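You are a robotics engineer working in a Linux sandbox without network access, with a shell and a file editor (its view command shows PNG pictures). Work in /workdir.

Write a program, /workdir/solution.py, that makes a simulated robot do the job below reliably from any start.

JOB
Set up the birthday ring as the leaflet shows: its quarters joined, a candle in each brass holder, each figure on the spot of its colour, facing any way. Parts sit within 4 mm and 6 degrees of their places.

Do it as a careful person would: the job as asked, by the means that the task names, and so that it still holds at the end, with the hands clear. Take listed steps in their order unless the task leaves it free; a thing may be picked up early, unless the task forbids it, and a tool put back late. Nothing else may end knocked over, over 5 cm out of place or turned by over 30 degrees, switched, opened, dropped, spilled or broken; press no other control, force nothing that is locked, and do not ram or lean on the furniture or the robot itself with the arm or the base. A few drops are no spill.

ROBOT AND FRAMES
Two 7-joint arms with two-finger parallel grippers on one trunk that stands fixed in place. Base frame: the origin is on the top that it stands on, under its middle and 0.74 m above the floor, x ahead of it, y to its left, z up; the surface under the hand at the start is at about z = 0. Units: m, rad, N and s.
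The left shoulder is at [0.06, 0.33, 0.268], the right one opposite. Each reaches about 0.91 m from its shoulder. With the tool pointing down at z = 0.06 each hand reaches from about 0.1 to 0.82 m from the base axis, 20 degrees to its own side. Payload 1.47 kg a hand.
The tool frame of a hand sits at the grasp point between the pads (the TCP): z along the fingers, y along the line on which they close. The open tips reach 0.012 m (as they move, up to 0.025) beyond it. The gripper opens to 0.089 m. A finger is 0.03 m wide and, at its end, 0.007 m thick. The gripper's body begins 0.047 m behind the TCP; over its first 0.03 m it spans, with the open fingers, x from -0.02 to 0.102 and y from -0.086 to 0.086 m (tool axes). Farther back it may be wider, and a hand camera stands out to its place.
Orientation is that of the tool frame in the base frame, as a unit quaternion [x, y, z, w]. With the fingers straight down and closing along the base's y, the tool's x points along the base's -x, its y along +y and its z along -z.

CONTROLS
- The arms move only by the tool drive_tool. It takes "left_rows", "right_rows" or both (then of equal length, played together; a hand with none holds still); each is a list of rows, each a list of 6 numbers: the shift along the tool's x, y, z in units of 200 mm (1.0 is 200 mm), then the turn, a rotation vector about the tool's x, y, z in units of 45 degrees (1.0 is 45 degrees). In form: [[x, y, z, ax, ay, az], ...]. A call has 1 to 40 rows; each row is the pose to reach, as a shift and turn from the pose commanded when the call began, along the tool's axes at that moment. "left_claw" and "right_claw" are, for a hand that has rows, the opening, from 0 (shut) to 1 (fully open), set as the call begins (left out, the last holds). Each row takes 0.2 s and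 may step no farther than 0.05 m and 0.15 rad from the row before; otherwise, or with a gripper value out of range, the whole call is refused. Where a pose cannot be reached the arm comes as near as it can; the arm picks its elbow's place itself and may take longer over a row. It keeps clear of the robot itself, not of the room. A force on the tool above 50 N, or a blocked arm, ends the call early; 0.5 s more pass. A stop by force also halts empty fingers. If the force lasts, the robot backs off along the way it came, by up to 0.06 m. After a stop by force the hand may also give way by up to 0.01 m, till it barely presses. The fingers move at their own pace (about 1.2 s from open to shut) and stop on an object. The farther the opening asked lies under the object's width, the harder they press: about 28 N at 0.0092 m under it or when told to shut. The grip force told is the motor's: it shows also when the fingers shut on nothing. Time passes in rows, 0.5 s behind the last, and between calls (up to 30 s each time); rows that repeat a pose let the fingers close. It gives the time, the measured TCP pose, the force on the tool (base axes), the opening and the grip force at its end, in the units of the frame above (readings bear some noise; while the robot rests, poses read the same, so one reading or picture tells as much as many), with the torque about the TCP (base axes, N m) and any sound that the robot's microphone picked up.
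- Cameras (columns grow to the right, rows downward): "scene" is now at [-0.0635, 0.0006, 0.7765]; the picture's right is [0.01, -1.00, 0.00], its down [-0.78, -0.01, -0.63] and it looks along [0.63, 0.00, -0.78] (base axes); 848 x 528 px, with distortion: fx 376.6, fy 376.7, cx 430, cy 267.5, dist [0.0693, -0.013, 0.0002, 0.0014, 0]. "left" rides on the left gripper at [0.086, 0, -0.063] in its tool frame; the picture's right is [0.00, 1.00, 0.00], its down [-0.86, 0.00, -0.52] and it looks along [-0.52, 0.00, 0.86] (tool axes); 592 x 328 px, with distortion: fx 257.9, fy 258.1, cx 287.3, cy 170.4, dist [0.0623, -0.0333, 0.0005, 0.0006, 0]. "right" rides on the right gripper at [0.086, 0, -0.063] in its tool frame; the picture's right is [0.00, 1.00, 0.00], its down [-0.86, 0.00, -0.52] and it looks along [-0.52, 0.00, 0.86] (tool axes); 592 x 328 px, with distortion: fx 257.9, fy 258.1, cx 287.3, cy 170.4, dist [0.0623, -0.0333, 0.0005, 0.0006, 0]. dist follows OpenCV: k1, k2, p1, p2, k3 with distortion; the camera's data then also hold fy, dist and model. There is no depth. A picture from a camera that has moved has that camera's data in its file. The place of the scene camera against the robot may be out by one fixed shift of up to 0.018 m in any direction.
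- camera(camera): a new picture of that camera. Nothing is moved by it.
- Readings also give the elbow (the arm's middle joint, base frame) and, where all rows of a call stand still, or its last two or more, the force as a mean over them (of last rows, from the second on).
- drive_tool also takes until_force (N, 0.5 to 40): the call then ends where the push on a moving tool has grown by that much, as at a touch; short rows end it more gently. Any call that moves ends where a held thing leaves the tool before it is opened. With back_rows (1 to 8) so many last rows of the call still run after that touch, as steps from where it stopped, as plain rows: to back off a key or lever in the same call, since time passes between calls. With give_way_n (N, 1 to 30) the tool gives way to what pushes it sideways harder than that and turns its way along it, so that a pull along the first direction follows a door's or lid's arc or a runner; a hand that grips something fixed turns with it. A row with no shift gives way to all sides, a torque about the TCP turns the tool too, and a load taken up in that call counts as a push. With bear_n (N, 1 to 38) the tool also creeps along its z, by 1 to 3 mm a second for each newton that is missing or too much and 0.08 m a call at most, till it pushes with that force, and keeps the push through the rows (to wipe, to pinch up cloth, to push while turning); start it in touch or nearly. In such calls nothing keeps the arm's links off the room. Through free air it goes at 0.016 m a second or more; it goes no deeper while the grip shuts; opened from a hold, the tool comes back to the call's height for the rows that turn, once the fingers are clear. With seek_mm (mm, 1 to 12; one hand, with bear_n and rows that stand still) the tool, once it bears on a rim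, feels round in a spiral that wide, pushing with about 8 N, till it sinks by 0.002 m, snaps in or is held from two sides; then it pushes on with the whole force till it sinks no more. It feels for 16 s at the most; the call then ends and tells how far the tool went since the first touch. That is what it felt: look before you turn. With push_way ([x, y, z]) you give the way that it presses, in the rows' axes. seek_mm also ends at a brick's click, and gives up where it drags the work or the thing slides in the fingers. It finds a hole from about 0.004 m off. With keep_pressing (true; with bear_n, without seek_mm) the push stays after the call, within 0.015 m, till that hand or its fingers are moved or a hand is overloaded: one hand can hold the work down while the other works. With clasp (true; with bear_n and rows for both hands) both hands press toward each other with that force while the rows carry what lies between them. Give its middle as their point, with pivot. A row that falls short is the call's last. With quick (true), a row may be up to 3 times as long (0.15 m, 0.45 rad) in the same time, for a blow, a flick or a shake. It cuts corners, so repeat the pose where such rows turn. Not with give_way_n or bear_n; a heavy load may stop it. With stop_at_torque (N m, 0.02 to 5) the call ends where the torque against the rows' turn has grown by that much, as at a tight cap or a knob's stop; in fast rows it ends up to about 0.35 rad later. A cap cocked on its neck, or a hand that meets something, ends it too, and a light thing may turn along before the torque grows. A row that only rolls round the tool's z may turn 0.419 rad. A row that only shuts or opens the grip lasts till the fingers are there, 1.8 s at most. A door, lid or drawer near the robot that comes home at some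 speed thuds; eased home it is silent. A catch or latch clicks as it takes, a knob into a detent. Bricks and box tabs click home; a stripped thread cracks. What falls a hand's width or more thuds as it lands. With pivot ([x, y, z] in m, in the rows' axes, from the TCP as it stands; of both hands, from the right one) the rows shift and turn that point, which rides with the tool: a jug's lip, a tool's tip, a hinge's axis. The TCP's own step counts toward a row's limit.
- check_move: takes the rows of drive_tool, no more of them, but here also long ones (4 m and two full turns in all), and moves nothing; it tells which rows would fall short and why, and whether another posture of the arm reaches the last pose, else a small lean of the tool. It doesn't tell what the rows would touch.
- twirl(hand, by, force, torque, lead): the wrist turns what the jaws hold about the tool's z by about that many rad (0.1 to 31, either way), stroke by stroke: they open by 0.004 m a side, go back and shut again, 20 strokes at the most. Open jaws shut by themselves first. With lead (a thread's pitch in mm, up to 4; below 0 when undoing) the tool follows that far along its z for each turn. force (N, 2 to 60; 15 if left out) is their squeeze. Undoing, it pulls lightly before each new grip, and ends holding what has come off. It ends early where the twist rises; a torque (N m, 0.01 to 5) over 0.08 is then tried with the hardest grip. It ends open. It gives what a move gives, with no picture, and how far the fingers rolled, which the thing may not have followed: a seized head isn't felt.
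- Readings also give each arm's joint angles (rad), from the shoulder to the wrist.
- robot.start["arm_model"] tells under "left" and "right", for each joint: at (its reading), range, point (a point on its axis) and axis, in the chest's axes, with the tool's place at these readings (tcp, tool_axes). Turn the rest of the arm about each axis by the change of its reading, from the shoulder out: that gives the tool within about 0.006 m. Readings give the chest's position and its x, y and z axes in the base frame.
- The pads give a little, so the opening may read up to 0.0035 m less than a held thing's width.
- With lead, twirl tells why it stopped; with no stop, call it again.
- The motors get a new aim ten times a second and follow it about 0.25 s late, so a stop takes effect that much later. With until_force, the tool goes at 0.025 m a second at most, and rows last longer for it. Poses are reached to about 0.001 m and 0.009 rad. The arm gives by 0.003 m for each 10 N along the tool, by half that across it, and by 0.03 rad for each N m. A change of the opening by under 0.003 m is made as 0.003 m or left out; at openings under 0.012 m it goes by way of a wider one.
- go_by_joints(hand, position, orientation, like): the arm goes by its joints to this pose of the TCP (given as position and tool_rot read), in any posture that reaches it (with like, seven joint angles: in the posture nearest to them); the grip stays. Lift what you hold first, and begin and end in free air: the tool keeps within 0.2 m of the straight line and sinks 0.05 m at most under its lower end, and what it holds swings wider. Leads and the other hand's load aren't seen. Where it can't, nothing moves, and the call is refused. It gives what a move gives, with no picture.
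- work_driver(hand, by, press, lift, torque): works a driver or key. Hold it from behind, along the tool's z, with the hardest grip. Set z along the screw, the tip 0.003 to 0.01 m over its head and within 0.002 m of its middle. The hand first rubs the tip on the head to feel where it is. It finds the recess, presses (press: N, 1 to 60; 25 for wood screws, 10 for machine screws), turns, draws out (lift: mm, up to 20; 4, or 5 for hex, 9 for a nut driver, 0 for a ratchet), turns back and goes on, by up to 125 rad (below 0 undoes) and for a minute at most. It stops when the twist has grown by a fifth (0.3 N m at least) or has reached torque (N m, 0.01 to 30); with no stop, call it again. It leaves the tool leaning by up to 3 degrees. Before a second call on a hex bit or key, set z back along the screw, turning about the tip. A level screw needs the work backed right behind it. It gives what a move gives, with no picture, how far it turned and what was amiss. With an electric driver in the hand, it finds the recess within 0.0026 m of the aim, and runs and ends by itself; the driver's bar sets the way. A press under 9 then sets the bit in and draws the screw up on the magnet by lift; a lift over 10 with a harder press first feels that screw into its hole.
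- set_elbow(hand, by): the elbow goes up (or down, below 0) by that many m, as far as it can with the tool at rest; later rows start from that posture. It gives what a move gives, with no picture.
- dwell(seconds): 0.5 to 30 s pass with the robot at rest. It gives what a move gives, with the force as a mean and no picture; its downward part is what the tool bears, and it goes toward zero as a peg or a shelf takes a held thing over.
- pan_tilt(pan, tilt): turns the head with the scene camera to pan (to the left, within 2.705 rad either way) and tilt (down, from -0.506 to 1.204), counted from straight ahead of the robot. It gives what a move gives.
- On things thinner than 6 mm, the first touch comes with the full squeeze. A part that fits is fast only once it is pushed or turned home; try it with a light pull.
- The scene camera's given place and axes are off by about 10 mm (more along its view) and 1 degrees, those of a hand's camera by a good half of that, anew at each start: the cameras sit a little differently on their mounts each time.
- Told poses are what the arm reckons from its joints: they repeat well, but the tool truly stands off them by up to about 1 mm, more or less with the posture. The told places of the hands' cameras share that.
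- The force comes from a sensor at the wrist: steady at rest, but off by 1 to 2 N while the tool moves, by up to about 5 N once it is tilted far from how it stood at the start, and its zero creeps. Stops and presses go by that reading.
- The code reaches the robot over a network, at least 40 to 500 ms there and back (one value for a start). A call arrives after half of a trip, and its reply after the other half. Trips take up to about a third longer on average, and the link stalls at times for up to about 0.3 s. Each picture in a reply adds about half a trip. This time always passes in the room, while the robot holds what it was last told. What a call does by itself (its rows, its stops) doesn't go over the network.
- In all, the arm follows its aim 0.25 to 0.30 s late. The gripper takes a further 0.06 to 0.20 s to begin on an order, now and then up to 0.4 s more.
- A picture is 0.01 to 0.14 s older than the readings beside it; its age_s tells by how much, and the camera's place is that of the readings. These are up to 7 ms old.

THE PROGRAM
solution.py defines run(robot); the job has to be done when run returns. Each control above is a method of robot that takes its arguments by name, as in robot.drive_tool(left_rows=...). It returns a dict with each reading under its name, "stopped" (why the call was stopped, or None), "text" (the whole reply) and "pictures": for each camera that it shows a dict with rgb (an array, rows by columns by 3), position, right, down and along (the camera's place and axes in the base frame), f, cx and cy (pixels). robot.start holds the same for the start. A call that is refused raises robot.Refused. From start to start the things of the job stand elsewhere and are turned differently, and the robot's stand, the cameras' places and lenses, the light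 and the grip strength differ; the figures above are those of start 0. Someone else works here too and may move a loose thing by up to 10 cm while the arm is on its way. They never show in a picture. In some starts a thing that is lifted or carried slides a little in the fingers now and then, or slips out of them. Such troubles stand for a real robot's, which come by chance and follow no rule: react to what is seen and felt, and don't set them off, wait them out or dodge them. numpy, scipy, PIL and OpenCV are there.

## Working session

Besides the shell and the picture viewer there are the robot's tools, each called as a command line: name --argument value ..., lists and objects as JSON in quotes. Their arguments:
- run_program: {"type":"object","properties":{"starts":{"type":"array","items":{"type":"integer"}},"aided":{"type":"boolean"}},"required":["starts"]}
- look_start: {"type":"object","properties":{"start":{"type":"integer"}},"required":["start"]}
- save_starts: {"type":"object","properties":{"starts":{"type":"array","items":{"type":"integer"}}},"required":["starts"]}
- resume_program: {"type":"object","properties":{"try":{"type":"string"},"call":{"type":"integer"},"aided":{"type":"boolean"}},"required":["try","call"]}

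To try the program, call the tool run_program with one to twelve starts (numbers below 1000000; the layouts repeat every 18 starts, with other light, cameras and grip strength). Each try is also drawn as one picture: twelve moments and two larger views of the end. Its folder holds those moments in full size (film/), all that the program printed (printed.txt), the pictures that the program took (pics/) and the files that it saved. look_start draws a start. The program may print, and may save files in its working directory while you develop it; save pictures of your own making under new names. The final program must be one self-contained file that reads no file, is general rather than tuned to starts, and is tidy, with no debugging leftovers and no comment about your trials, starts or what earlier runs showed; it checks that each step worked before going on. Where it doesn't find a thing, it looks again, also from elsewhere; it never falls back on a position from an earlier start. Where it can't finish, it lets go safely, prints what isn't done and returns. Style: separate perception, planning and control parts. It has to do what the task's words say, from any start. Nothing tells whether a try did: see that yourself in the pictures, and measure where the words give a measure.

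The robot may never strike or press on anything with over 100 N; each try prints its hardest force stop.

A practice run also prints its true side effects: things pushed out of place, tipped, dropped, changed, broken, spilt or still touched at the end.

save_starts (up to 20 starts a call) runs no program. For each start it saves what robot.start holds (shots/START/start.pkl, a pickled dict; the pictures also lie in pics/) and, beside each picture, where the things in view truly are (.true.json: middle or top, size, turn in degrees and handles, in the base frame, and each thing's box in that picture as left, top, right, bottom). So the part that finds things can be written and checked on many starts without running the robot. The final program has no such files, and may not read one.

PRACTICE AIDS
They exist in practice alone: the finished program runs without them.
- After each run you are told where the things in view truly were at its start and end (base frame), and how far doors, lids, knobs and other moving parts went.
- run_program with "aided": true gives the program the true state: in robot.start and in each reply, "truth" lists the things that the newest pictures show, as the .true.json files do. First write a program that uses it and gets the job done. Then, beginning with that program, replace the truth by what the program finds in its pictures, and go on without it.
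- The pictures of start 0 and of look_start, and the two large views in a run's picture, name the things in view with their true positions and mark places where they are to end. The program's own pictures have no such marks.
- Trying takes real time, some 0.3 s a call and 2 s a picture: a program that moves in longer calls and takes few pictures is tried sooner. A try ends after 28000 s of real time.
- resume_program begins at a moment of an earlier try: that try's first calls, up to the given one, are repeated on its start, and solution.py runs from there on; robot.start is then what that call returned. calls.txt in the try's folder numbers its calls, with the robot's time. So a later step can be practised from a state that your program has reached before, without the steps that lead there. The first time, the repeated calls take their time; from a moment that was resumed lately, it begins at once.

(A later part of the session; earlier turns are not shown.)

```bash
cd /workdir && ls && wc -l src/*.py && cat src/a_head.py src/b_geom.py src/c_colours.py
```

```text
bak
boot.py
build.py
cal0.pkl
cal0.py
cal1.pkl
cal1.py
cals.pkl
core.py
dev.py
dv.py
meas.py
mk_arm.py
mont.py
pics
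pv.py
rec.py
replay.py
run_survey.py
runs
shots
sm.py
solution.py
src
start0
sub.py
t1.py
t10.py
t11.py
t12.py
t13.py
t14.py
t15.py
t16.py
t17.py
t18.py
t19.py
t2.py
t20.py
t21.py
t3.py
t4.py
t5.py
t6.py
t7.py
t8.py
t9.py
t_all.sh
t_cal.py
t_find.py
t_leaf.py
t_model.py
t_plan.py
t_planall.sh
train.py
util.py
v
x_arm.py
x_ins.py
    23 src/a_head.py
   494 src/b_geom.py
    49 src/c_colours.py
   328 src/d_view.py
   140 src/e_search.py
   182 src/f_scene.py
    79 src/g_grasp.py
   190 src/h_space.py
   308 src/i_plan.py
   141 src/k_arm.py
   125 src/l_look.py
   158 src/m_handle.py
   150 src/n_job.py
  2367 total
"""Sets up the wooden birthday ring in the order of its leaflet.

The file has five parts: geometry (models of the parts and of the robot),
perception (colours, pose fitting, search), planning (grasps, free space, the
ring's site), control (guarded moves, pick, insert) and the job itself.
Lengths are in metres and angles in radians, but outlines are given in mm.
"""
import itertools
from dataclasses import dataclass, field
from functools import lru_cache

import cv2
import numpy as np
from scipy import ndimage
from scipy.spatial import ConvexHull
from scipy.spatial.distance import cdist
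from scipy.spatial.transform import Rotation

MM = 1e-3
DEG = np.pi / 180
UP = np.array([0.0, 0.0, 1.0])
NOWHERE = np.empty((0, 3))


# =============================================================================
# Geometry: poses
# =============================================================================

def rotation(vector):
    """Rotation matrix of a rotation vector."""
    return cv2.Rodrigues(np.asarray(vector, float))[0]


def rotation_vector(matrix):
    return Rotation.from_matrix(matrix).as_rotvec()


def rot_x(angle):
    return rotation([angle, 0, 0])


def rot_y(angle):
    return rotation([0, angle, 0])


def rot_z(angle):
    return rotation([0, 0, angle])


def pose(position=(0, 0, 0), axes=None):
    """A 4 x 4 pose from a position and a rotation matrix."""
    result = np.eye(4)
    result[:3, 3] = position
    if axes is not None:
        result[:3, :3] = axes
    return result


def inverse(T):
    return pose(-T[:3, :3].T @ T[:3, 3], T[:3, :3].T)


def apply(T, points):
    return np.asarray(points) @ T[:3, :3].T + T[:3, 3]


def shifted(T, shift):
    return pose(T[:3, 3] + shift, T[:3, :3])


def turned(T, vector, about):
    """The pose turned by a rotation vector about a point."""
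    turn = rotation(vector)
    return pose(about + turn @ (T[:3, 3] - about), turn @ T[:3, :3])


def unit(vector):
    vector = np.asarray(vector, float)
    return vector / (np.linalg.norm(vector, axis=-1, keepdims=True) + 1e-12)


def wrap(angle):
    return (angle + np.pi) % (2 * np.pi) - np.pi


def swing(start, end):
    """The shortest rotation vector that takes one direction to another."""
    axis = np.cross(start, end)
    if np.linalg.norm(axis) < 1e-9 and np.dot(start, end) < 0:
        return np.pi * unit(np.cross(start, [0.6, 0.8, 0.1]))
    return unit(axis) * np.arctan2(np.linalg.norm(axis), np.dot(start, end))


def difference(first, second, point):
    """How far a point moves, and by what angle, between two poses of one thing."""
    motion = second @ inverse(first)
    return np.linalg.norm(apply(motion, point) - point), np.linalg.norm(rotation_vector(motion[:3, :3]))


def tilt_of(T):
    """The angle between a part's axis and the vertical."""
    return np.arccos(np.clip(T[2, 2], -1, 1))


def yaw_of(T):
    return np.arctan2(T[1, 0], T[0, 0])


def polar(radius, angle):
    return np.array([radius * np.cos(angle), radius * np.sin(angle), 0.0])


def tool_axes(azimuth, lean=(0, 0, 0)):
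    """Fingers down and the camera towards the azimuth, then leant by a level rotation vector."""
    return rotation(lean) @ rot_z(azimuth) @ np.diag([1.0, -1.0, -1.0])


def azimuth_and_lean(T):
    """The inverse of tool_axes."""
    lean = swing(-UP, T[:3, 2])
    return yaw_of(rotation(-lean) @ T[:3, :3]), lean


SPINS = np.array([pose(axes=rot_z(degrees * DEG)) for degrees in range(0, 360, 15)])


# =============================================================================
# Geometry: shapes as unions of convex solids
# =============================================================================

MATERIALS = ("red", "green", "blue", "yellow", "orange", "pink", "purple", "white", "brass",
             "bore", "wax", "brown", "wood", "board", "table", "floor", "black", "hole")
MATERIAL = {name: index for index, name in enumerate(MATERIALS)}


class Shape:
    """Convex solids, each given as (material, corners in mm), with samples of edges and faces."""

    def __init__(self, solids, spacing=1.5 * MM, sidedness=1):
        self.sidedness = sidedness
        hulls = [ConvexHull(np.array(corners, float) * MM) for _, corners in solids]
        planes = [np.unique(hull.equations.round(7), axis=0) for hull in hulls]
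        self.materials = np.array([MATERIAL[material] for material, _ in solids])
        self.planes = np.concatenate(planes)
        self.first_plane = np.cumsum([0] + [len(block) for block in planes[:-1]])
        self.solid_corners = [hull.points[hull.vertices] for hull in hulls]
        self.corners = np.concatenate(self.solid_corners)
        self.middle = (self.corners.min(0) + self.corners.max(0)) / 2
        self.half_size = self.corners.max(0) - self.middle
        self.radius = np.linalg.norm(self.corners - self.middle, axis=1).max()
        self._sample_edges(hulls, spacing)
        self._sample_faces(hulls, 2 * spacing)
        outline = np.concatenate([self.corners, self.edge_points])
        cells = np.floor(outline / min(2 * spacing, 5 * MM))
        self.probes = outline[np.unique(cells, axis=0, return_index=True)[1]]

    def _sample_edges(self, hulls, spacing):
        rows = []
        for index, hull in enumerate(hulls):
            normals = hull.equations[:, :3]
            for face, side in itertools.product(range(len(normals)), range(3)):
                other = hull.neighbors[face, side]
                if other < face or normals[face] @ normals[other] > 0.9999:
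                    continue
                a, b = hull.points[np.delete(hull.simplices[face], side)]
                count = max(1, round(np.linalg.norm(b - a) / spacing))
                for share in (np.arange(count) + 0.5) / count:
                    rows.append([*(a + share * (b - a)), *unit(b - a),
                                 *normals[face], *normals[other], index])
        rows = np.array(rows)
        points, first, second = rows[:, :3], rows[:, 6:9], rows[:, 9:12]
        material = self.materials[rows[:, 12].astype(int)]
        seam = np.zeros(len(rows), bool)
        for probe in (points + 2e-5 * (first - second), points + 2e-5 * (second - first)):
            seam |= ((self.solid_distances(probe) < 0)
                     & (self.materials == material[:, None])).any(1)
        self.edge_points, self.edge_tangents = points[~seam], rows[~seam, 3:6]
        self.edge_normals = first[~seam], second[~seam]
        self.edge_materials = material[~seam]

    def _sample_faces(self, hulls, spacing):
        corners = np.concatenate([hull.points[hull.simplices] for hull in hulls])
        normals = np.concatenate([hull.equations[:, :3] for hull in hulls])
        materials = np.repeat(self.materials, [len(hull.simplices) for hull in hulls])
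        sides = corners[:, 1:] - corners[:, :1]
        areas = np.cumsum(np.linalg.norm(np.cross(sides[:, 0], sides[:, 1]), axis=1) / 2)
        steps = np.arange(0.5, areas[-1] / spacing ** 2)
        face = np.searchsorted(areas, steps * spacing ** 2)
        shares = np.outer(steps, [0.754877666, 0.569840291]) % 1
        shares = np.where(shares.sum(1, keepdims=True) > 1, 1 - shares, shares)
        points = corners[face, 0] + np.einsum("nk,nkd->nd", shares, sides[face])
        bare = self.solid_distances(points + 2e-5 * normals[face]).min(1) > 0
        self.face_points, self.face_normals = points[bare], normals[face][bare]
        self.face_materials = materials[face][bare]

    def solid_distances(self, points):
        """For each point and solid a lower bound of their distance, negative inside."""
        heights = points @ self.planes[:, :3].T + self.planes[:, 3]
        return np.maximum.reduceat(heights, self.first_plane, axis=1)

    def distance(self, points, far=0.03):
        """A lower bound of the distance to the nearest point, up to far."""
        points = points[(np.abs(points - self.middle) < self.half_size + far).all(1)]
        return min(far, self.solid_distances(points).min()) if len(points) else far

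    def cast(self, origin, directions):
        """For rays in the shape's frame: where each enters (inf if it misses) and the material."""
        slope = (directions @ self.planes[:, :3].T).astype(np.float32)
        height = (self.planes[:, :3] @ origin + self.planes[:, 3]).astype(np.float32)
        slope[slope == 0] = 1e-12
        reach = -height / slope
        enter = np.maximum.reduceat(np.where(slope < 0, reach, 0), self.first_plane, axis=1)
        leave = np.minimum.reduceat(np.where(slope > 0, reach, np.inf), self.first_plane, axis=1)
        enter[enter >= leave] = np.inf
        depth = enter.min(1)
        return depth, np.where(np.isfinite(depth), self.materials[enter.argmin(1)], -1)


def circle(radius, middle=(0, 0), count=24):
    angles = np.arange(count) * 2 * np.pi / count
    return np.c_[np.cos(angles), np.sin(angles)] * radius + middle


def prism(outline, low, high):
    return [(x, y, z) for x, y in outline for z in (low, high)]


def box(xs, ys, zs):
    return list(itertools.product(xs, ys, zs))


def cutout(outline):
    """A piece of a figure: an outline in x and z, as thick as the figures are."""
    return [(x, y, z) for x, z in outline for y in (-6, 6)]


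def taper(low, low_half_width, high, high_half_width):
    return cutout([(-low_half_width, low), (low_half_width, low),
                   (-high_half_width, high), (high_half_width, high)])


# =============================================================================
# Geometry: the parts of the birthday ring
# =============================================================================

RING_INNER, RING_MIDDLE, RING_OUTER = 85.6 * MM, 110 * MM, 134.4 * MM
RING_HEIGHT = 20 * MM
PEG_LENGTH = 14 * MM
HOLDER_HEIGHT = 29 * MM
CANDLE_SEAT = 15 * MM
FIGURE_THICKNESS = 12 * MM

# Each quarter's place in the ring, and the spots beside its tenon and beside its socket.
QUARTERS = {"blue": (0, "green", "white"), "red": (90 * DEG, "yellow", "pink"),
            "green": (-90 * DEG, "orange", "blue"), "yellow": (180 * DEG, "purple", "red")}
# The colour of each figure's spot, in the order of the leaflet.
FIGURES = {"star": "yellow", "boat": "blue", "tree": "green", "lighthouse": "white",
           "house": "purple", "four": "red", "heart": "pink", "fish": "orange"}

FURNITURE = ("table", "counter", "leaflet", "peg board", "quarter board")
# The floors of the holes in each kind of thing that has any.
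HOLES = {"peg board": np.array(box((-111, -37, 37, 111), (-93, -31, 31, 93), (6,))) * MM,
         "holder": np.array([CANDLE_SEAT * UP]),
         **dict.fromkeys(QUARTERS, np.array([polar(RING_MIDDLE, degrees * DEG) for degrees in (-30, 30, 0)])
                         + (RING_HEIGHT - PEG_LENGTH) * UP)}


def quarter_solids(colour):
    """A quarter about the ring's centre, with x through its middle and the tenon at -45 degrees."""
    def arc(radius, degrees):
        return polar(radius / MM, degrees * DEG)[:2]

    def at_end(degrees, outline):
        return [rot_z(degrees * DEG)[:2, :2] @ point for point in outline]

    inner, outer = RING_INNER / MM, RING_OUTER / MM
    bounds = np.linspace(-41, 37, 17)
    slices = [[arc(RING_INNER, degrees), arc(RING_OUTER, degrees)] for degrees in bounds]
    outlines = [first + second for first, second in zip(slices, slices[1:])]
    socket_floor = at_end(45, [(inner - 0.9, -12.3), (outer - 0.5, -12.3)])
    outlines += [
        slices[0] + at_end(-45, [(inner, 0.6), (outer, 0.6)]),
        at_end(-45, [(103.6, 0.6), (116.4, 0.6), (119.3, -10.7), (100.7, -10.7)]),
        slices[-1] + socket_floor,
        socket_floor[:1] + at_end(45, [(inner, -0.6), (102.4, -0.6), (99.3, -12.3)]),
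        socket_floor[1:] + at_end(45, [(outer, -0.6), (117.6, -0.6), (120.7, -12.3)])]
    solids = [(colour, prism(outline, 0, 20)) for outline in outlines]
    for degrees, spot in zip((-30, 30), QUARTERS[colour][1:]):
        solids.append((spot, prism(circle(17, arc(RING_MIDDLE, degrees), 40), 20, 20.05)))
    for degrees in (-30, 0, 30):
        solids.append(("hole", prism(circle(9, arc(RING_MIDDLE, degrees)), 19, 20.1)))
    return solids


def figure_solids(name):
    """A figure over the foot of its peg, with x along its width."""
    def star_point(angle):
        corners = [(0, 0), (8.6, -36 * DEG), (20.6, 0), (8.6, 36 * DEG)]
        return cutout([polar(radius, angle + off)[:2] + (0, 45.5) for radius, off in corners])

    def heart_half(side):
        return cutout([*circle(10.5, (8.3 * side, 50)), (0, 25.2)])

    def stem(colour, height):
        return colour, box((-4, 4), (-5.9, 5.9), (17, height))

    bodies = {
        "star": [stem("blue", 38)] + [("yellow", star_point((90 + 72 * k) * DEG)) for k in range(5)],
        "boat": [("blue", taper(17, 12, 29.5, 19.8)), ("brown", taper(29.5, 2, 71, 2)),
                 ("red", cutout([(-2, 33.4), (-16.1, 33.4), (-2, 61.2)])),
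                 ("white", cutout([(2, 33.4), (18.7, 33.4), (2, 69)]))],
        "tree": [stem("brown", 27), ("green", taper(27, 18.6, 46, 7)),
                 ("green", taper(46, 13.4, 71, 0))],
        "lighthouse": [("white", taper(17, 12, 32, 9.6)), ("red", taper(32, 9.6, 44, 8.3)),
                       ("white", taper(44, 8.3, 58, 6.8)), ("yellow", taper(58, 5, 66, 5)),
                       ("black", taper(66, 8, 75, 0))],
        "house": [("purple", taper(17, 14, 43, 14)), ("white", taper(43, 18.4, 61, 0))],
        "four": [("red", box((-9.8, -0.8), (-6, 6), (17, 71))), ("red", taper(31, 18, 39, 18)),
                 ("red", cutout([(-0.8, 71), (-0.8, 56.5), (10, 39), (18, 39)]))],
        "heart": [stem("green", 31), ("pink", heart_half(-1)), ("pink", heart_half(1))],
        "fish": [stem("blue", 31), ("orange", cutout(circle((14.7, 12), (-5.3, 41)))),
                 ("orange", cutout([(7, 41), (20, 29.5), (20, 52.5)]))]}
    return [("wood", prism(circle(7.3), 0, 14)), ("wood", prism(circle(11), 14, 17))] + bodies[name]


def round_solids(name):
    """A holder or a candle over its foot."""
    if name == "holder":
        return [("brass", prism(circle(7.3), 0, 14)), ("brass", prism(circle(10.5), 14, 29)),
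                ("bore", prism(circle(7.1), 29, 29.05))]
    return [("wax", prism(circle(6), 0, 80) + prism(circle(4.6), 80, 85.5)
             + prism(circle(1.5), 80, 90))]


def furniture_solids(name):
    """The boards about their middles, the leaflet over its foot, the rest about the table's far left corner."""
    return {
        "table": [("table", box((-900, 0), (-860, 0), (-0.3, 0)))],
        "counter": [("white", box((-900, -171), (25, 500), (-100, 145))),
                    ("white", box((-900, -152), (7, 500), (145, 170))),
                    ("black", box((-900, -152), (75, 500), (170, 600)))],
        "leaflet": [("white", [(x, y, z) for x, z in ((0, 0), (-150, 270), (-150, 0)) for y in (-215, 215)])],
        "quarter board": [("board", box((-149, 149), (-114, 114), (0, 9)))],
        "peg board": [("board", box((-139, 139), (-118, 118), (0, 20)))]
        + [("hole", prism(circle(8, hole / MM, 12), 19, 20.1)) for hole in HOLES["peg board"][:, :2]]}[name]


@lru_cache(maxsize=None)
def shape_of(kind):
    if kind in FURNITURE:
        return Shape(furniture_solids(kind), 4 * MM if "board" in kind else 10 * MM)
    if kind in QUARTERS:
        return Shape(quarter_solids(kind), 2 * MM)
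    return Shape(figure_solids(kind)) if kind in FIGURES else Shape(round_solids(kind), sidedness=0)


@dataclass(eq=False)
class Part:
    """A part of the set: its kind, its pose (None while it is lost) and whether it is in place."""
    kind: str
    T: np.ndarray = None
    placed: bool = False
    last_seen: np.ndarray = None

    def forget(self):
        self.last_seen, self.T, self.placed = self.middle, None, False

    @property
    def shape(self):
        return shape_of(self.kind)

    @property
    def middle(self):
        return apply(self.T, self.shape.middle)

    @property
    def upright(self):
        return tilt_of(self.T) < 20 * DEG


# =============================================================================
# Geometry: the robot
# =============================================================================

MAX_GAP = 0.0888
PAD_HALF_WIDTH = 15.5 * MM
CAMERA_PLACE = np.array([0.086, 0, -0.063])


def fingertip_reach(gap):
    """How far the fingertips lie beyond the TCP; the linkage swings them out as they close."""
    return 0.012 + 0.055 * (np.sqrt(1 - ((gap / 2 - 0.009) / 0.055) ** 2) - 0.764)


@lru_cache(maxsize=None)
def hand_shape(gap_mm, fingers_only=False):
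    """The gripper, its camera and the flange in the tool frame, at an opening in whole mm."""
    tip, half = fingertip_reach(gap_mm * MM) / MM, gap_mm / 2
    solids = []
    for side in (-1, 1):
        def slab(half_width, outline):
            return [(x, side * y, z) for x in (-half_width, half_width) for y, z in outline]

        pad = [(half, tip - 39), (half + 7, tip - 39), (half, tip - 2), (half + 7, tip - 2)]
        solids += [slab(15.5, pad) + slab(13.5, [(half, tip), (half + 7, tip)]),
                   slab(8.5, [(half + y, tip - z) for y in (7, 13.5) for z in (8, 42)]),
                   slab(15, [(half + 1, tip - 39), (half + 16, tip - 39), (half + 18, tip - 46),
                             (min(half + 20, 45), -50), (min(half + 2, 30), -50)])]
        if not fingers_only:
            elbow = min(half + 51, half * 0.75 + 55)
            solids.append(slab(10, [(half + 16, tip - 42), (half + 33, tip - 58), (half + 10, -50),
                                    (elbow, -37 - 0.013 * half ** 2), (elbow, -48 - 0.011 * half ** 2),
                                    (50, -62 - 0.55 * half)]))
    if not fingers_only:
        def section(back, front, half_width, z):
            return [(x, y * side, z) for side in (-1, 1) for x, y in (
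                (back, half_width - 14), (back + 10, half_width),
                (front - 10, half_width), (front, half_width - 14))]

        solids += [section(-22, 30, 47, -46) + section(-25, 33, 54, -56)
                   + section(-33, 36, 52, -105) + section(-39, 39, 45, -152),
                   box((-61, -25), (-18, 18), (-121, -81)),
                   [(x, y, z) for x, z in ((71, -78), (90, -99), (112, -86), (100, -64), (86, -66))
                    for y in (-16, 16)],
                   [(x, y, z) for x, z in ((35, -127), (35, -112), (80, -82), (86, -94))
                    for y in (-7, 7)],
                   prism(circle(41, count=12), -200, -150), box((-12, 12), (-55, 55), (-177, -152))]
    return Shape([("black", corners) for corners in solids], 5 * MM)


class Kinematics:
    """One arm's joints, from the model that the robot tells."""

    def __init__(self, model, chest):
        self.zero = np.array(model["at"])
        self.limits = np.array(model["range"])
        self.points = np.array(model["point"]) + chest
        self.axes = unit(model["axis"])
        self.tool = pose(np.array(model["tcp"]) + chest,
                         Rotation.from_matrix(np.array(model["tool_axes"]).T).as_matrix())
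        self.shoulder, self.sense = self.points[0], np.sign(self.axes[0, 2])
        self.bulge = 0.042

    def forward(self, joints):
        """The tool's pose, and a point on each joint's axis and that axis."""
        turn, shift = np.eye(3), np.zeros(3)
        points, axes = np.empty((7, 3)), np.empty((7, 3))
        for index, change in enumerate(joints - self.zero):
            points[index], axes[index] = turn @ self.points[index] + shift, turn @ self.axes[index]
            turn = turn @ rotation(self.axes[index] * change)
            shift = points[index] - turn @ self.points[index]
        return pose(shift, turn) @ self.tool, points, axes

    def heading(self, position):
        return np.arctan2(*(position - self.shoulder)[1::-1])

    def solve(self, T, joints, swivel=1.0):
        """The nearest joints that reach a pose, as the arm picks them, or None; swivel weighs the upper arm's roll."""
        joints = np.array(joints, float)
        for _ in range(30):
            reached, points, axes = self.forward(joints)
            turn = cv2.Rodrigues(T[:3, :3] @ reached[:3, :3].T)[0].ravel()
            error = np.r_[T[:3, 3] - reached[:3, 3], 0.3 * turn]
            if np.abs(error).max() < 3e-4:
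                return joints
            jacobian = np.c_[np.cross(axes, reached[:3, 3] - points), 0.3 * axes].T
            jacobian[:, 2] *= swivel
            step = jacobian.T @ np.linalg.solve(jacobian @ jacobian.T + 2e-4 * np.eye(6), error)
            step[2] *= swivel
            joints += step * min(1, 0.5 / np.abs(step).max())
        return None

    def posture(self, T):
        """The plain, elbow-up joints for a pose, or None where they come near a limit."""
        heading = self.heading(T[:3, 3])
        azimuth, lean = azimuth_and_lean(T)
        roll = wrap(azimuth - heading)
        joints = np.array([self.sense * heading, 0.3, 0, 1.9, 0, 0.95, -self.sense * roll])
        steps = 1 + int(np.linalg.norm(lean) / (20 * DEG))
        for share in np.arange(1, steps + 1) / steps:
            axes = tool_axes(azimuth, share * lean)
            # The wrist's place is kept while the tool is leant, so that no step is out of reach.
            position = T[:3, 3] + 0.25 * (axes[:, 2] - T[:3, 2])
            joints = self.solve(pose(position, axes), joints, 0.3)
            if joints is None:
                return None
        return joints if self.at_ease(joints, 0.25) else None

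    def at_ease(self, joints, margin):
        """Whether all joints keep this far from their limits and the elbow from being stretched."""
        room = np.minimum(joints - self.limits[:, 0], self.limits[:, 1] - joints)
        return room.min() > margin and joints[3] > 0.4 + margin

    def links(self, joints):
        """Points along the upper arm, which bulges towards the trunk, and along the forearm and the wrist."""
        tool, points, axes = self.forward(joints)
        upper_arm, flange = np.linspace(points[1], points[2], 14), apply(tool, (0, 0, -0.21))
        return (np.concatenate([upper_arm, upper_arm + self.bulge * self.sense * axes[1]]),
                np.concatenate([np.linspace(points[3], points[5], 8), np.linspace(points[5], flange, 3)]))

    def line(self, start, end, joints=None, step=0.04, turn=0.13):
        """Poses along a straight line; the tool rolls the way that keeps its joint in range."""
        (first, first_lean), (last, last_lean) = azimuth_and_lean(start), azimuth_and_lean(end)
        first = wrap(first - self.heading(start[:3, 3]))
        last = wrap(last - self.heading(end[:3, 3]))
        if joints is not None:
            first = wrap(first + self.sense * joints[6]) - self.sense * joints[6]
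        shift = end[:3, 3] - start[:3, 3]
        angle = (abs(last - first + self.heading(end[:3, 3]) - self.heading(start[:3, 3]))
                 + np.linalg.norm(last_lean - first_lean))
        count = 1 + int(max(np.linalg.norm(shift) / step, angle / turn))
        poses = []
        for share in np.arange(1, count + 1) / count:
            position = start[:3, 3] + share * shift
            azimuth = self.heading(position) + first + share * (last - first)
            poses.append(pose(position, tool_axes(azimuth, first_lean + share * (last_lean - first_lean))))
        return poses

# =============================================================================
# Perception: colours and views
# =============================================================================

# The materials' colours as clusters of colour_features, in thousandths: the
# mean, and the lower triangle of the covariance's Cholesky root.
COLOURS = (
    ("red", (667, -232, 4511), (128, -20, 108, -47, -13, 215)),
    ("red", (841, -173, 4489), (83, -15, 62, -71, 115, 159)),
    ("green", (-483, -602, 4270), (136, 20, 52, -53, 87, 171)),
    ("green", (-583, -493, 4735), (52, 38, 60, 32, 51, 100)),
    ("blue", (-328, 297, 4235), (144, -72, 54, 85, 50, 194)),
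    ("blue", (-385, 380, 4781), (66, -11, 35, -5, -23, 109)),
    ("yellow", (164, -972, 4935), (27, -39, 116, -50, 38, 120)),
    ("yellow", (215, -1113, 4497), (32, -47, 155, -64, -12, 191)),
    ("orange", (445, -629, 4914), (59, -38, 69, -40, 14, 103)),
    ("orange", (562, -787, 4544), (44, -59, 74, -69, 3, 144)),
    ("pink", (448, 150, 5162), (45, 3, 30, -76, 39, 106)),
    ("pink", (461, 64, 4824), (75, 44, 61, -2, 22, 167)),
    ("purple", (337, 544, 4861), (38, 51, 61, -7, 13, 84)),
    ("purple", (326, 383, 4450), (63, 70, 84, -42, -12, 157)),
    ("white", (-5, -109, 4932), (48, -19, 34, 77, -8, 158)),
    ("white", (-24, -64, 5394), (27, -16, 32, -47, 73, 119)),
    ("brass", (138, -704, 4928), (76, -94, 84, -217, 45, 165)),
    ("brass", (77, -831, 4287), (94, -51, 184, 11, 113, 194)),
    ("brass", (281, -1071, 4476), (37, -33, 72, 11, 35, 166)),
    ("brass", (354, -1817, 4113), (45, -185, 157, -97, 45, 98)),
    ("brass", (1029, -920, 3903), (235, -3, 201, -189, 51, 109)),
    ("brass", (-438, -1230, 3926), (116, -10, 214, 55, 68, 134)),
    ("brass", (-261, -148, 3991), (114, -139, 169, 97, 91, 143)),
    ("brass", (-150, -330, 3780), (90, -90, 80, 8, 8, 230)),
    ("brass", (243, -689, 3556), (100, -118, 103, -83, -26, 240)),
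    ("bore", (544, -911, 3324), (82, 118, 276, -67, -186, 79)),
    ("bore", (460, -1400, 3790), (100, -100, 224, -50, -130, 160)),
    ("bore", (330, -1150, 4250), (80, -100, 150, -100, 20, 200)),
    ("wax", (256, -1021, 4674), (32, -8, 54, -61, -13, 118)),
    ("wax", (225, -854, 4756), (37, -43, 89, -83, -20, 153)),
    ("wax", (222, -940, 4350), (28, -10, 75, -30, -60, 340)),
    ("brown", (252, -324, 4514), (68, -45, 71, -167, 207, 169)),
    ("wood", (162, -339, 4723), (36, -13, 44, -30, 21, 215)),
    ("board", (72, -263, 5232), (29, -17, 30, -45, 45, 117)),
    ("board", (41, -332, 4605), (38, -16, 35, 4, 34, 148)),
    ("table", (-206, -186, 4960), (22, 4, 22, 19, 27, 103)),
    ("table", (-197, -180, 4621), (25, 4, 23, -10, -12, 135)),
    ("floor", (74, -177, 4901), (36, -27, 32, -72, -3, 143)),
    ("black", (-14, -83, 3940), (37, -10, 48, -15, 54, 180)),
    ("black", (-12, -208, 4564), (126, -60, 114, -134, 154, 336)),
)
```

```bash
cd /workdir && cat src/h_space.py src/g_grasp.py
```

```text
# =============================================================================
# Planning: free space
# =============================================================================

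LEAST_GAP = 1.5 * MM
FOREARM_ROOM, UPPER_ARM_ROOM = 0.068, 0.047
BLOCKER_COST = 8


class Surroundings:
    """Distances from a moving shape to the things of a scene."""

    def __init__(self, scene, without=()):
        self.table = scene.furniture["table"]
        things = scene.things(without)
        self.fixed = [(thing, inverse(thing.T)) for thing in things if thing.kind in FURNITURE]
        self.parts = [thing for thing in things if thing.kind not in FURNITURE]
        self.points = [apply(part.T, part.shape.probes) for part in self.parts]
        self.middles = np.array([part.middle for part in self.parts]).reshape(-1, 3)
        self.radii = np.array([part.shape.radius for part in self.parts])

    def measure(self, shape, T, gaps, far=0.02, only_loose=False):
        """Lowers each thing's entry in gaps to its distance from the shape."""
        local, found = inverse(T), {}
        near = shape.solid_distances(apply(local, self.middles)).min(1) < self.radii + far
        for index in np.flatnonzero(near):
            if not (only_loose and self.parts[index].placed):
                found[self.parts[index]] = shape.distance(apply(local, self.points[index]), far)
        if not only_loose:
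            points = apply(T, shape.probes)
            found[self.table] = points[:, 2].min()
            for thing, own in self.fixed:
                found[thing] = thing.shape.distance(apply(own, points), far)
        for thing, gap in found.items():
            gaps[thing] = min(gap, gaps.get(thing, far))
        return gaps

    def measure_links(self, links, gaps):
        upper_arm, forearm = links
        for thing, own in self.fixed:
            gap = thing.shape.distance(apply(own, forearm), 0.1) - FOREARM_ROOM
            if thing.kind == "leaflet":
                gap = min(gap, (cdist(apply(own, upper_arm), thing.shape.probes).min() - UPPER_ARM_ROOM) / 2)
            gaps[thing] = min(gap, gaps.get(thing, gap))
        return gaps


def crowding(gaps, wish):
    """The cost of coming nearer to things than wished, and the loose parts that would be hit."""
    cost, blockers = 0, []
    for thing, gap in gaps.items():
        if gap >= LEAST_GAP:
            cost += (0.3 if thing.kind == "table" else 2) * max(0, 1 - gap / wish) ** 2
        elif thing.kind in FURNITURE or thing.placed:
            return np.inf, []
        else:
            cost += BLOCKER_COST * (1.5 if thing.kind == "candle" else 1)
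            blockers.append(thing)
    return cost, blockers


@dataclass
class Access:
    """Tool poses from where a part is taken or released out into the open, and their cost."""
    way: list
    cost: float
    blockers: list


def find_access(around, kinematics, tool, grasp, shape, budget=np.inf):
    """The cheapest way into a tool pose and out again, with the part or without; None if too dear."""
    def measure(T, gaps, lifted):
        around.measure(grasp.hand, T, gaps)
        if lifted:
            near = around.measure(shape, T @ inverse(grasp.T), {})
            gaps.update({thing: min(gap + 3 * MM, gaps.get(thing, 1)) for thing, gap in near.items()})
        return crowding(gaps, 8 * MM)[0] < budget

    first, gaps = [shifted(tool, rise * UP) for rise in (0, 0.012, 0.024)], {}
    if not measure(tool, gaps, False):
        return None
    joints = kinematics.posture(tool)
    if joints is None:
        return None
    around.measure_links(kinematics.links(joints), gaps)
    if not (measure(first[1], gaps, False) and measure(first[2], gaps, True)):
        return None
    home = polar(-0.3, kinematics.heading(tool[:3, 3]))
    best = None
    for extra, direction in ((0, UP), (0.1, unit(UP - tool[:3, 2])), (0.2, unit(UP + home)), (0.2, -tool[:3, 2])):
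        if best and best.cost <= crowding(gaps, 8 * MM)[0] + extra:
            break
        way, along = first + [shifted(first[-1], direction * 0.018 * k) for k in (1, 2, 3, 4)], dict(gaps)
        top = kinematics.solve(way[-1], joints)
        if top is not None and kinematics.at_ease(top, 0.2) and all(measure(T, along, True) for T in way[3:]):
            cost, blockers = crowding(around.measure_links(kinematics.links(top), along), 8 * MM)
            if cost + extra < (best.cost if best else budget):
                best = Access(way, cost + extra, blockers)
    return best


def find_route(around, kinematics, joints, start, end, carried):
    """Tool poses from start to end that keep clear of the scene; None if there are none.

    carried lists the shapes that move along, each with its pose in the tool frame.
    """
    def at_height(T, height):
        return shifted(T, max(0, height - T[2, 3]) * UP)

    def follow(corners):
        poses, gaps, bent = [], {}, joints
        for first, last in zip([start] + corners, corners + [end]):
            for T in kinematics.line(first, last, bent):
                bent = kinematics.solve(T, bent)
                if bent is None or not (kinematics.at_ease(bent, 0.1) or len(poses) < 4):
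                    return np.inf, None
                around.measure_links(kinematics.links(bent), gaps)
                for shape, local in carried:
                    around.measure(shape, T @ local, gaps)
                poses.append(T)
        cost, blockers = crowding(gaps, 18 * MM)
        return np.inf if blockers else cost, poses

    middle = (start[:3, 3] + end[:3, 3]) / 2
    hub = np.r_[0.54, np.clip(middle[1], -0.25, 0.22), 0.22]
    detours = [[at_height(start, height), at_height(end, height)] for height in (0, 0.15, 0.18, 0.21, 0.25)]
    for roll in (0, -90, 90):
        turning = pose(hub, tool_axes(kinematics.heading(hub) + roll * DEG))
        detours += [[at_height(start, 0.18), turning, at_height(end, 0.18)],
                    [pose(hub, start[:3, :3]), turning, pose(hub, end[:3, :3])]]
    best = np.inf, None
    for index, corners in enumerate(detours):
        if best[0] <= 0.15 * (index + 1):
            break
        cost, poses = follow(corners)
        best = min(best, (cost + 0.15 * index, poses), key=lambda pair: pair[0])
    return best[1]


def find_viewpoints(around, kinematics, view, point, count):
    """Tool poses from which a camera, of which a view is given, sees a point from several sides."""
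    heading, found = kinematics.heading(point), []
    for roll in np.arange(-140, 141, 20) * DEG:
        for height, back in ((0.15, 0), (0.19, 0), (0.16, 0.05), (0.2, 0.09), (0.2, -0.07), (0.26, 0.15)):
            T = pose(np.r_[point[:2], height] - polar(back, heading), tool_axes(heading + roll))
            joints = kinematics.posture(T) if view.would_frame(T, point) else None
            if joints is not None:
                gaps = around.measure_links(kinematics.links(joints), around.measure(hand_shape(89), T, {}))
                if min(gaps.values()) > 0.015:
                    found.append(T)
                    break
    picks = np.unique((np.arange(count) + 0.5) * len(found) // count) if found else []
    return [found[int(index)] for index in picks]


class Floor:
    """A map of the level places on the table and on the quarters' board, and of the room round them."""
    CELL = 4 * MM

    def __init__(self, scene, without=(), keep_off=NOWHERE):
        self.corner = WORK_AREA[0, :2] - 0.02
        size = np.int32((WORK_AREA[1, :2] + 0.02 - self.corner) / self.CELL)
        self.level = np.full(size, -1, np.float32)
        levels = {"table": 0, "quarter board": 9 * MM}
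        for thing in sorted([scene.furniture["table"], *scene.things(without)],
                            key=lambda thing: levels.get(thing.kind, 1)):
            for corners in thing.shape.solid_corners:
                cells = (apply(thing.T, corners)[:, 1::-1] - self.corner[::-1]) / self.CELL
                cv2.fillConvexPoly(self.level, cv2.convexHull(np.int32(cells)), levels.get(thing.kind, -1))
        self.level[self.cells(keep_off)] = self.level[[0, -1]] = self.level[:, [0, -1]] = -1
        self.room = sum(ndimage.distance_transform_edt(self.level == np.float32(level))
                        for level in levels.values()) * self.CELL

    def cells(self, points):
        index = np.clip(np.int32((points[..., :2] - self.corner) / self.CELL), 0, np.array(self.level.shape) - 1)
        return index[..., 0], index[..., 1]

    def spots(self, shape, attitude, yaws):
        """Resting poses of a shape all over the level places, and the room round each."""
        places = np.argwhere(self.room[::5, ::5] > 0.02) * 5 * self.CELL + self.corner
        turns = np.array([rot_z(yaw) @ attitude for yaw in yaws])
        outline = shape.probes[::1 + len(shape.probes) // 60] - shape.middle
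        room = self.room[self.cells(places[:, None, None] + (outline @ turns.transpose(0, 2, 1))[..., :2])]
        poses = np.tile(np.eye(4), (len(places), len(turns), 1, 1))
        poses[..., :3, :3] = turns
        poses[..., :2, 3] = places[:, None] - (turns @ shape.middle)[:, :2]
        poses[..., 2, 3] = self.level[self.cells(places)][:, None] - (shape.corners @ attitude[2]).min()
        return poses.reshape(-1, 4, 4), room.min(2).ravel()


# =============================================================================
# Planning: grasps
# =============================================================================

FINGER_PLAY = 5 * MM


@dataclass(eq=False)
class Grasp:
    """The tool's pose in a part's frame, the width between the pads and how poor a hold it is."""
    T: np.ndarray
    width: float
    cost: float = 0

    @property
    def opening(self):
        return self.width + 2 * FINGER_PLAY

    @property
    def hand(self):
        return hand_shape(round(self.opening / MM))


def pinches_of(kind):
    """Ways to pinch a part: the point, the line of closing, the greatest width and a cost."""
    x, y, _ = np.eye(3)
    if kind in QUARTERS:
        return [(polar(RING_MIDDLE, degrees * DEG) + 10 * MM * UP, polar(1, degrees * DEG), 0.053,
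                 abs(degrees) / 15) for degrees in (0, -10, 10, -20, 20)]
    if kind == "holder":
        return [(22.5 * MM * UP, y, 0.023, 0)]
    if kind == "candle":
        return [(height * MM * UP, y, 0.014, cost) for height, cost in ((55, 0), (72, 0.5), (38, 0.5))]
    corners = shape_of(kind).corners
    widest = corners[np.abs(corners[:, 0]) > np.abs(corners[:, 0]).max() - 0.7 * MM, 2].mean()
    return [(44 * MM * UP, y, FIGURE_THICKNESS + 2 * MM, 0), (max(widest, 27 * MM) * UP, x, 0.05, 1.5)]


@lru_cache(maxsize=None)
def grasps_of(kind):
    """All grasps of a kind of part, and their poses as one array."""
    shape, grasps = shape_of(kind), []
    pitches = range(-30, 31, 10) if kind in QUARTERS else range(-150, 151, 10)
    depths = {6: 0, 3.5: 0.6} if kind in (*QUARTERS, "holder") else {13: 0, 7: 0.3, 3.5: 0.8}
    for (point, line, most, cost), pitch, depth, aside in itertools.product(
            pinches_of(kind), pitches, depths, (0, -10, 10)):
        ahead = rotation(line * pitch * DEG) @ -UP
        axes = np.c_[np.cross(line, ahead), line, ahead]
        local = (shape.edge_points - point) @ axes + np.array([aside, 0, -depth]) * MM
        between = local[(np.abs(local[:, 0]) < PAD_HALF_WIDTH) & (np.abs(local[:, 2] + 0.0195) < 0.0195), 1]
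        if len(between) == 0 or np.ptp(between) > most or (aside and kind in QUARTERS):
            continue
        width, middle = np.ptp(between), (between.min() + between.max()) / 2
        origin = point + axes @ (-aside * MM, middle, depth * MM - fingertip_reach(width))
        for flip in (0, np.pi) if shape.sidedness else (0,):
            grasp = Grasp(pose(origin, axes @ rot_z(flip)), width, cost + depths[depth] + 0.06 * abs(aside))
            if grasp.hand.distance(apply(inverse(grasp.T), shape.probes)) > 2 * MM:
                grasps += [Grasp(pose(axes=rot_z(spin * DEG)) @ grasp.T, width, grasp.cost)
                           for spin in range(0, 1 if shape.sidedness else 360, 15)]
    return grasps, np.array([grasp.T for grasp in grasps])


def levelled(part):
    """The part's pose, spun about its axis so that the pads of a lying part are equally high."""
    if part.upright:
        return part.T
    spin = np.arctan2(part.T[2, 1], part.T[2, 0])
    if part.shape.sidedness:
        spin = wrap(2 * spin + np.pi) / 2
        spin *= abs(spin) < 10 * DEG
    return part.T @ pose(axes=rot_z(spin))


def lean_costs(tools):
    """What it costs to hold the tool in each of these poses; infinite where it leans too far."""
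    lean = np.arccos(np.clip(-tools[:, 2, 2], -1, 1)) / (30 * DEG)
    return np.where((lean < 2.2) & (np.abs(tools[:, 2, 1]) < 0.35), 0.4 * lean + 0.4 * lean ** 2, np.inf)
```

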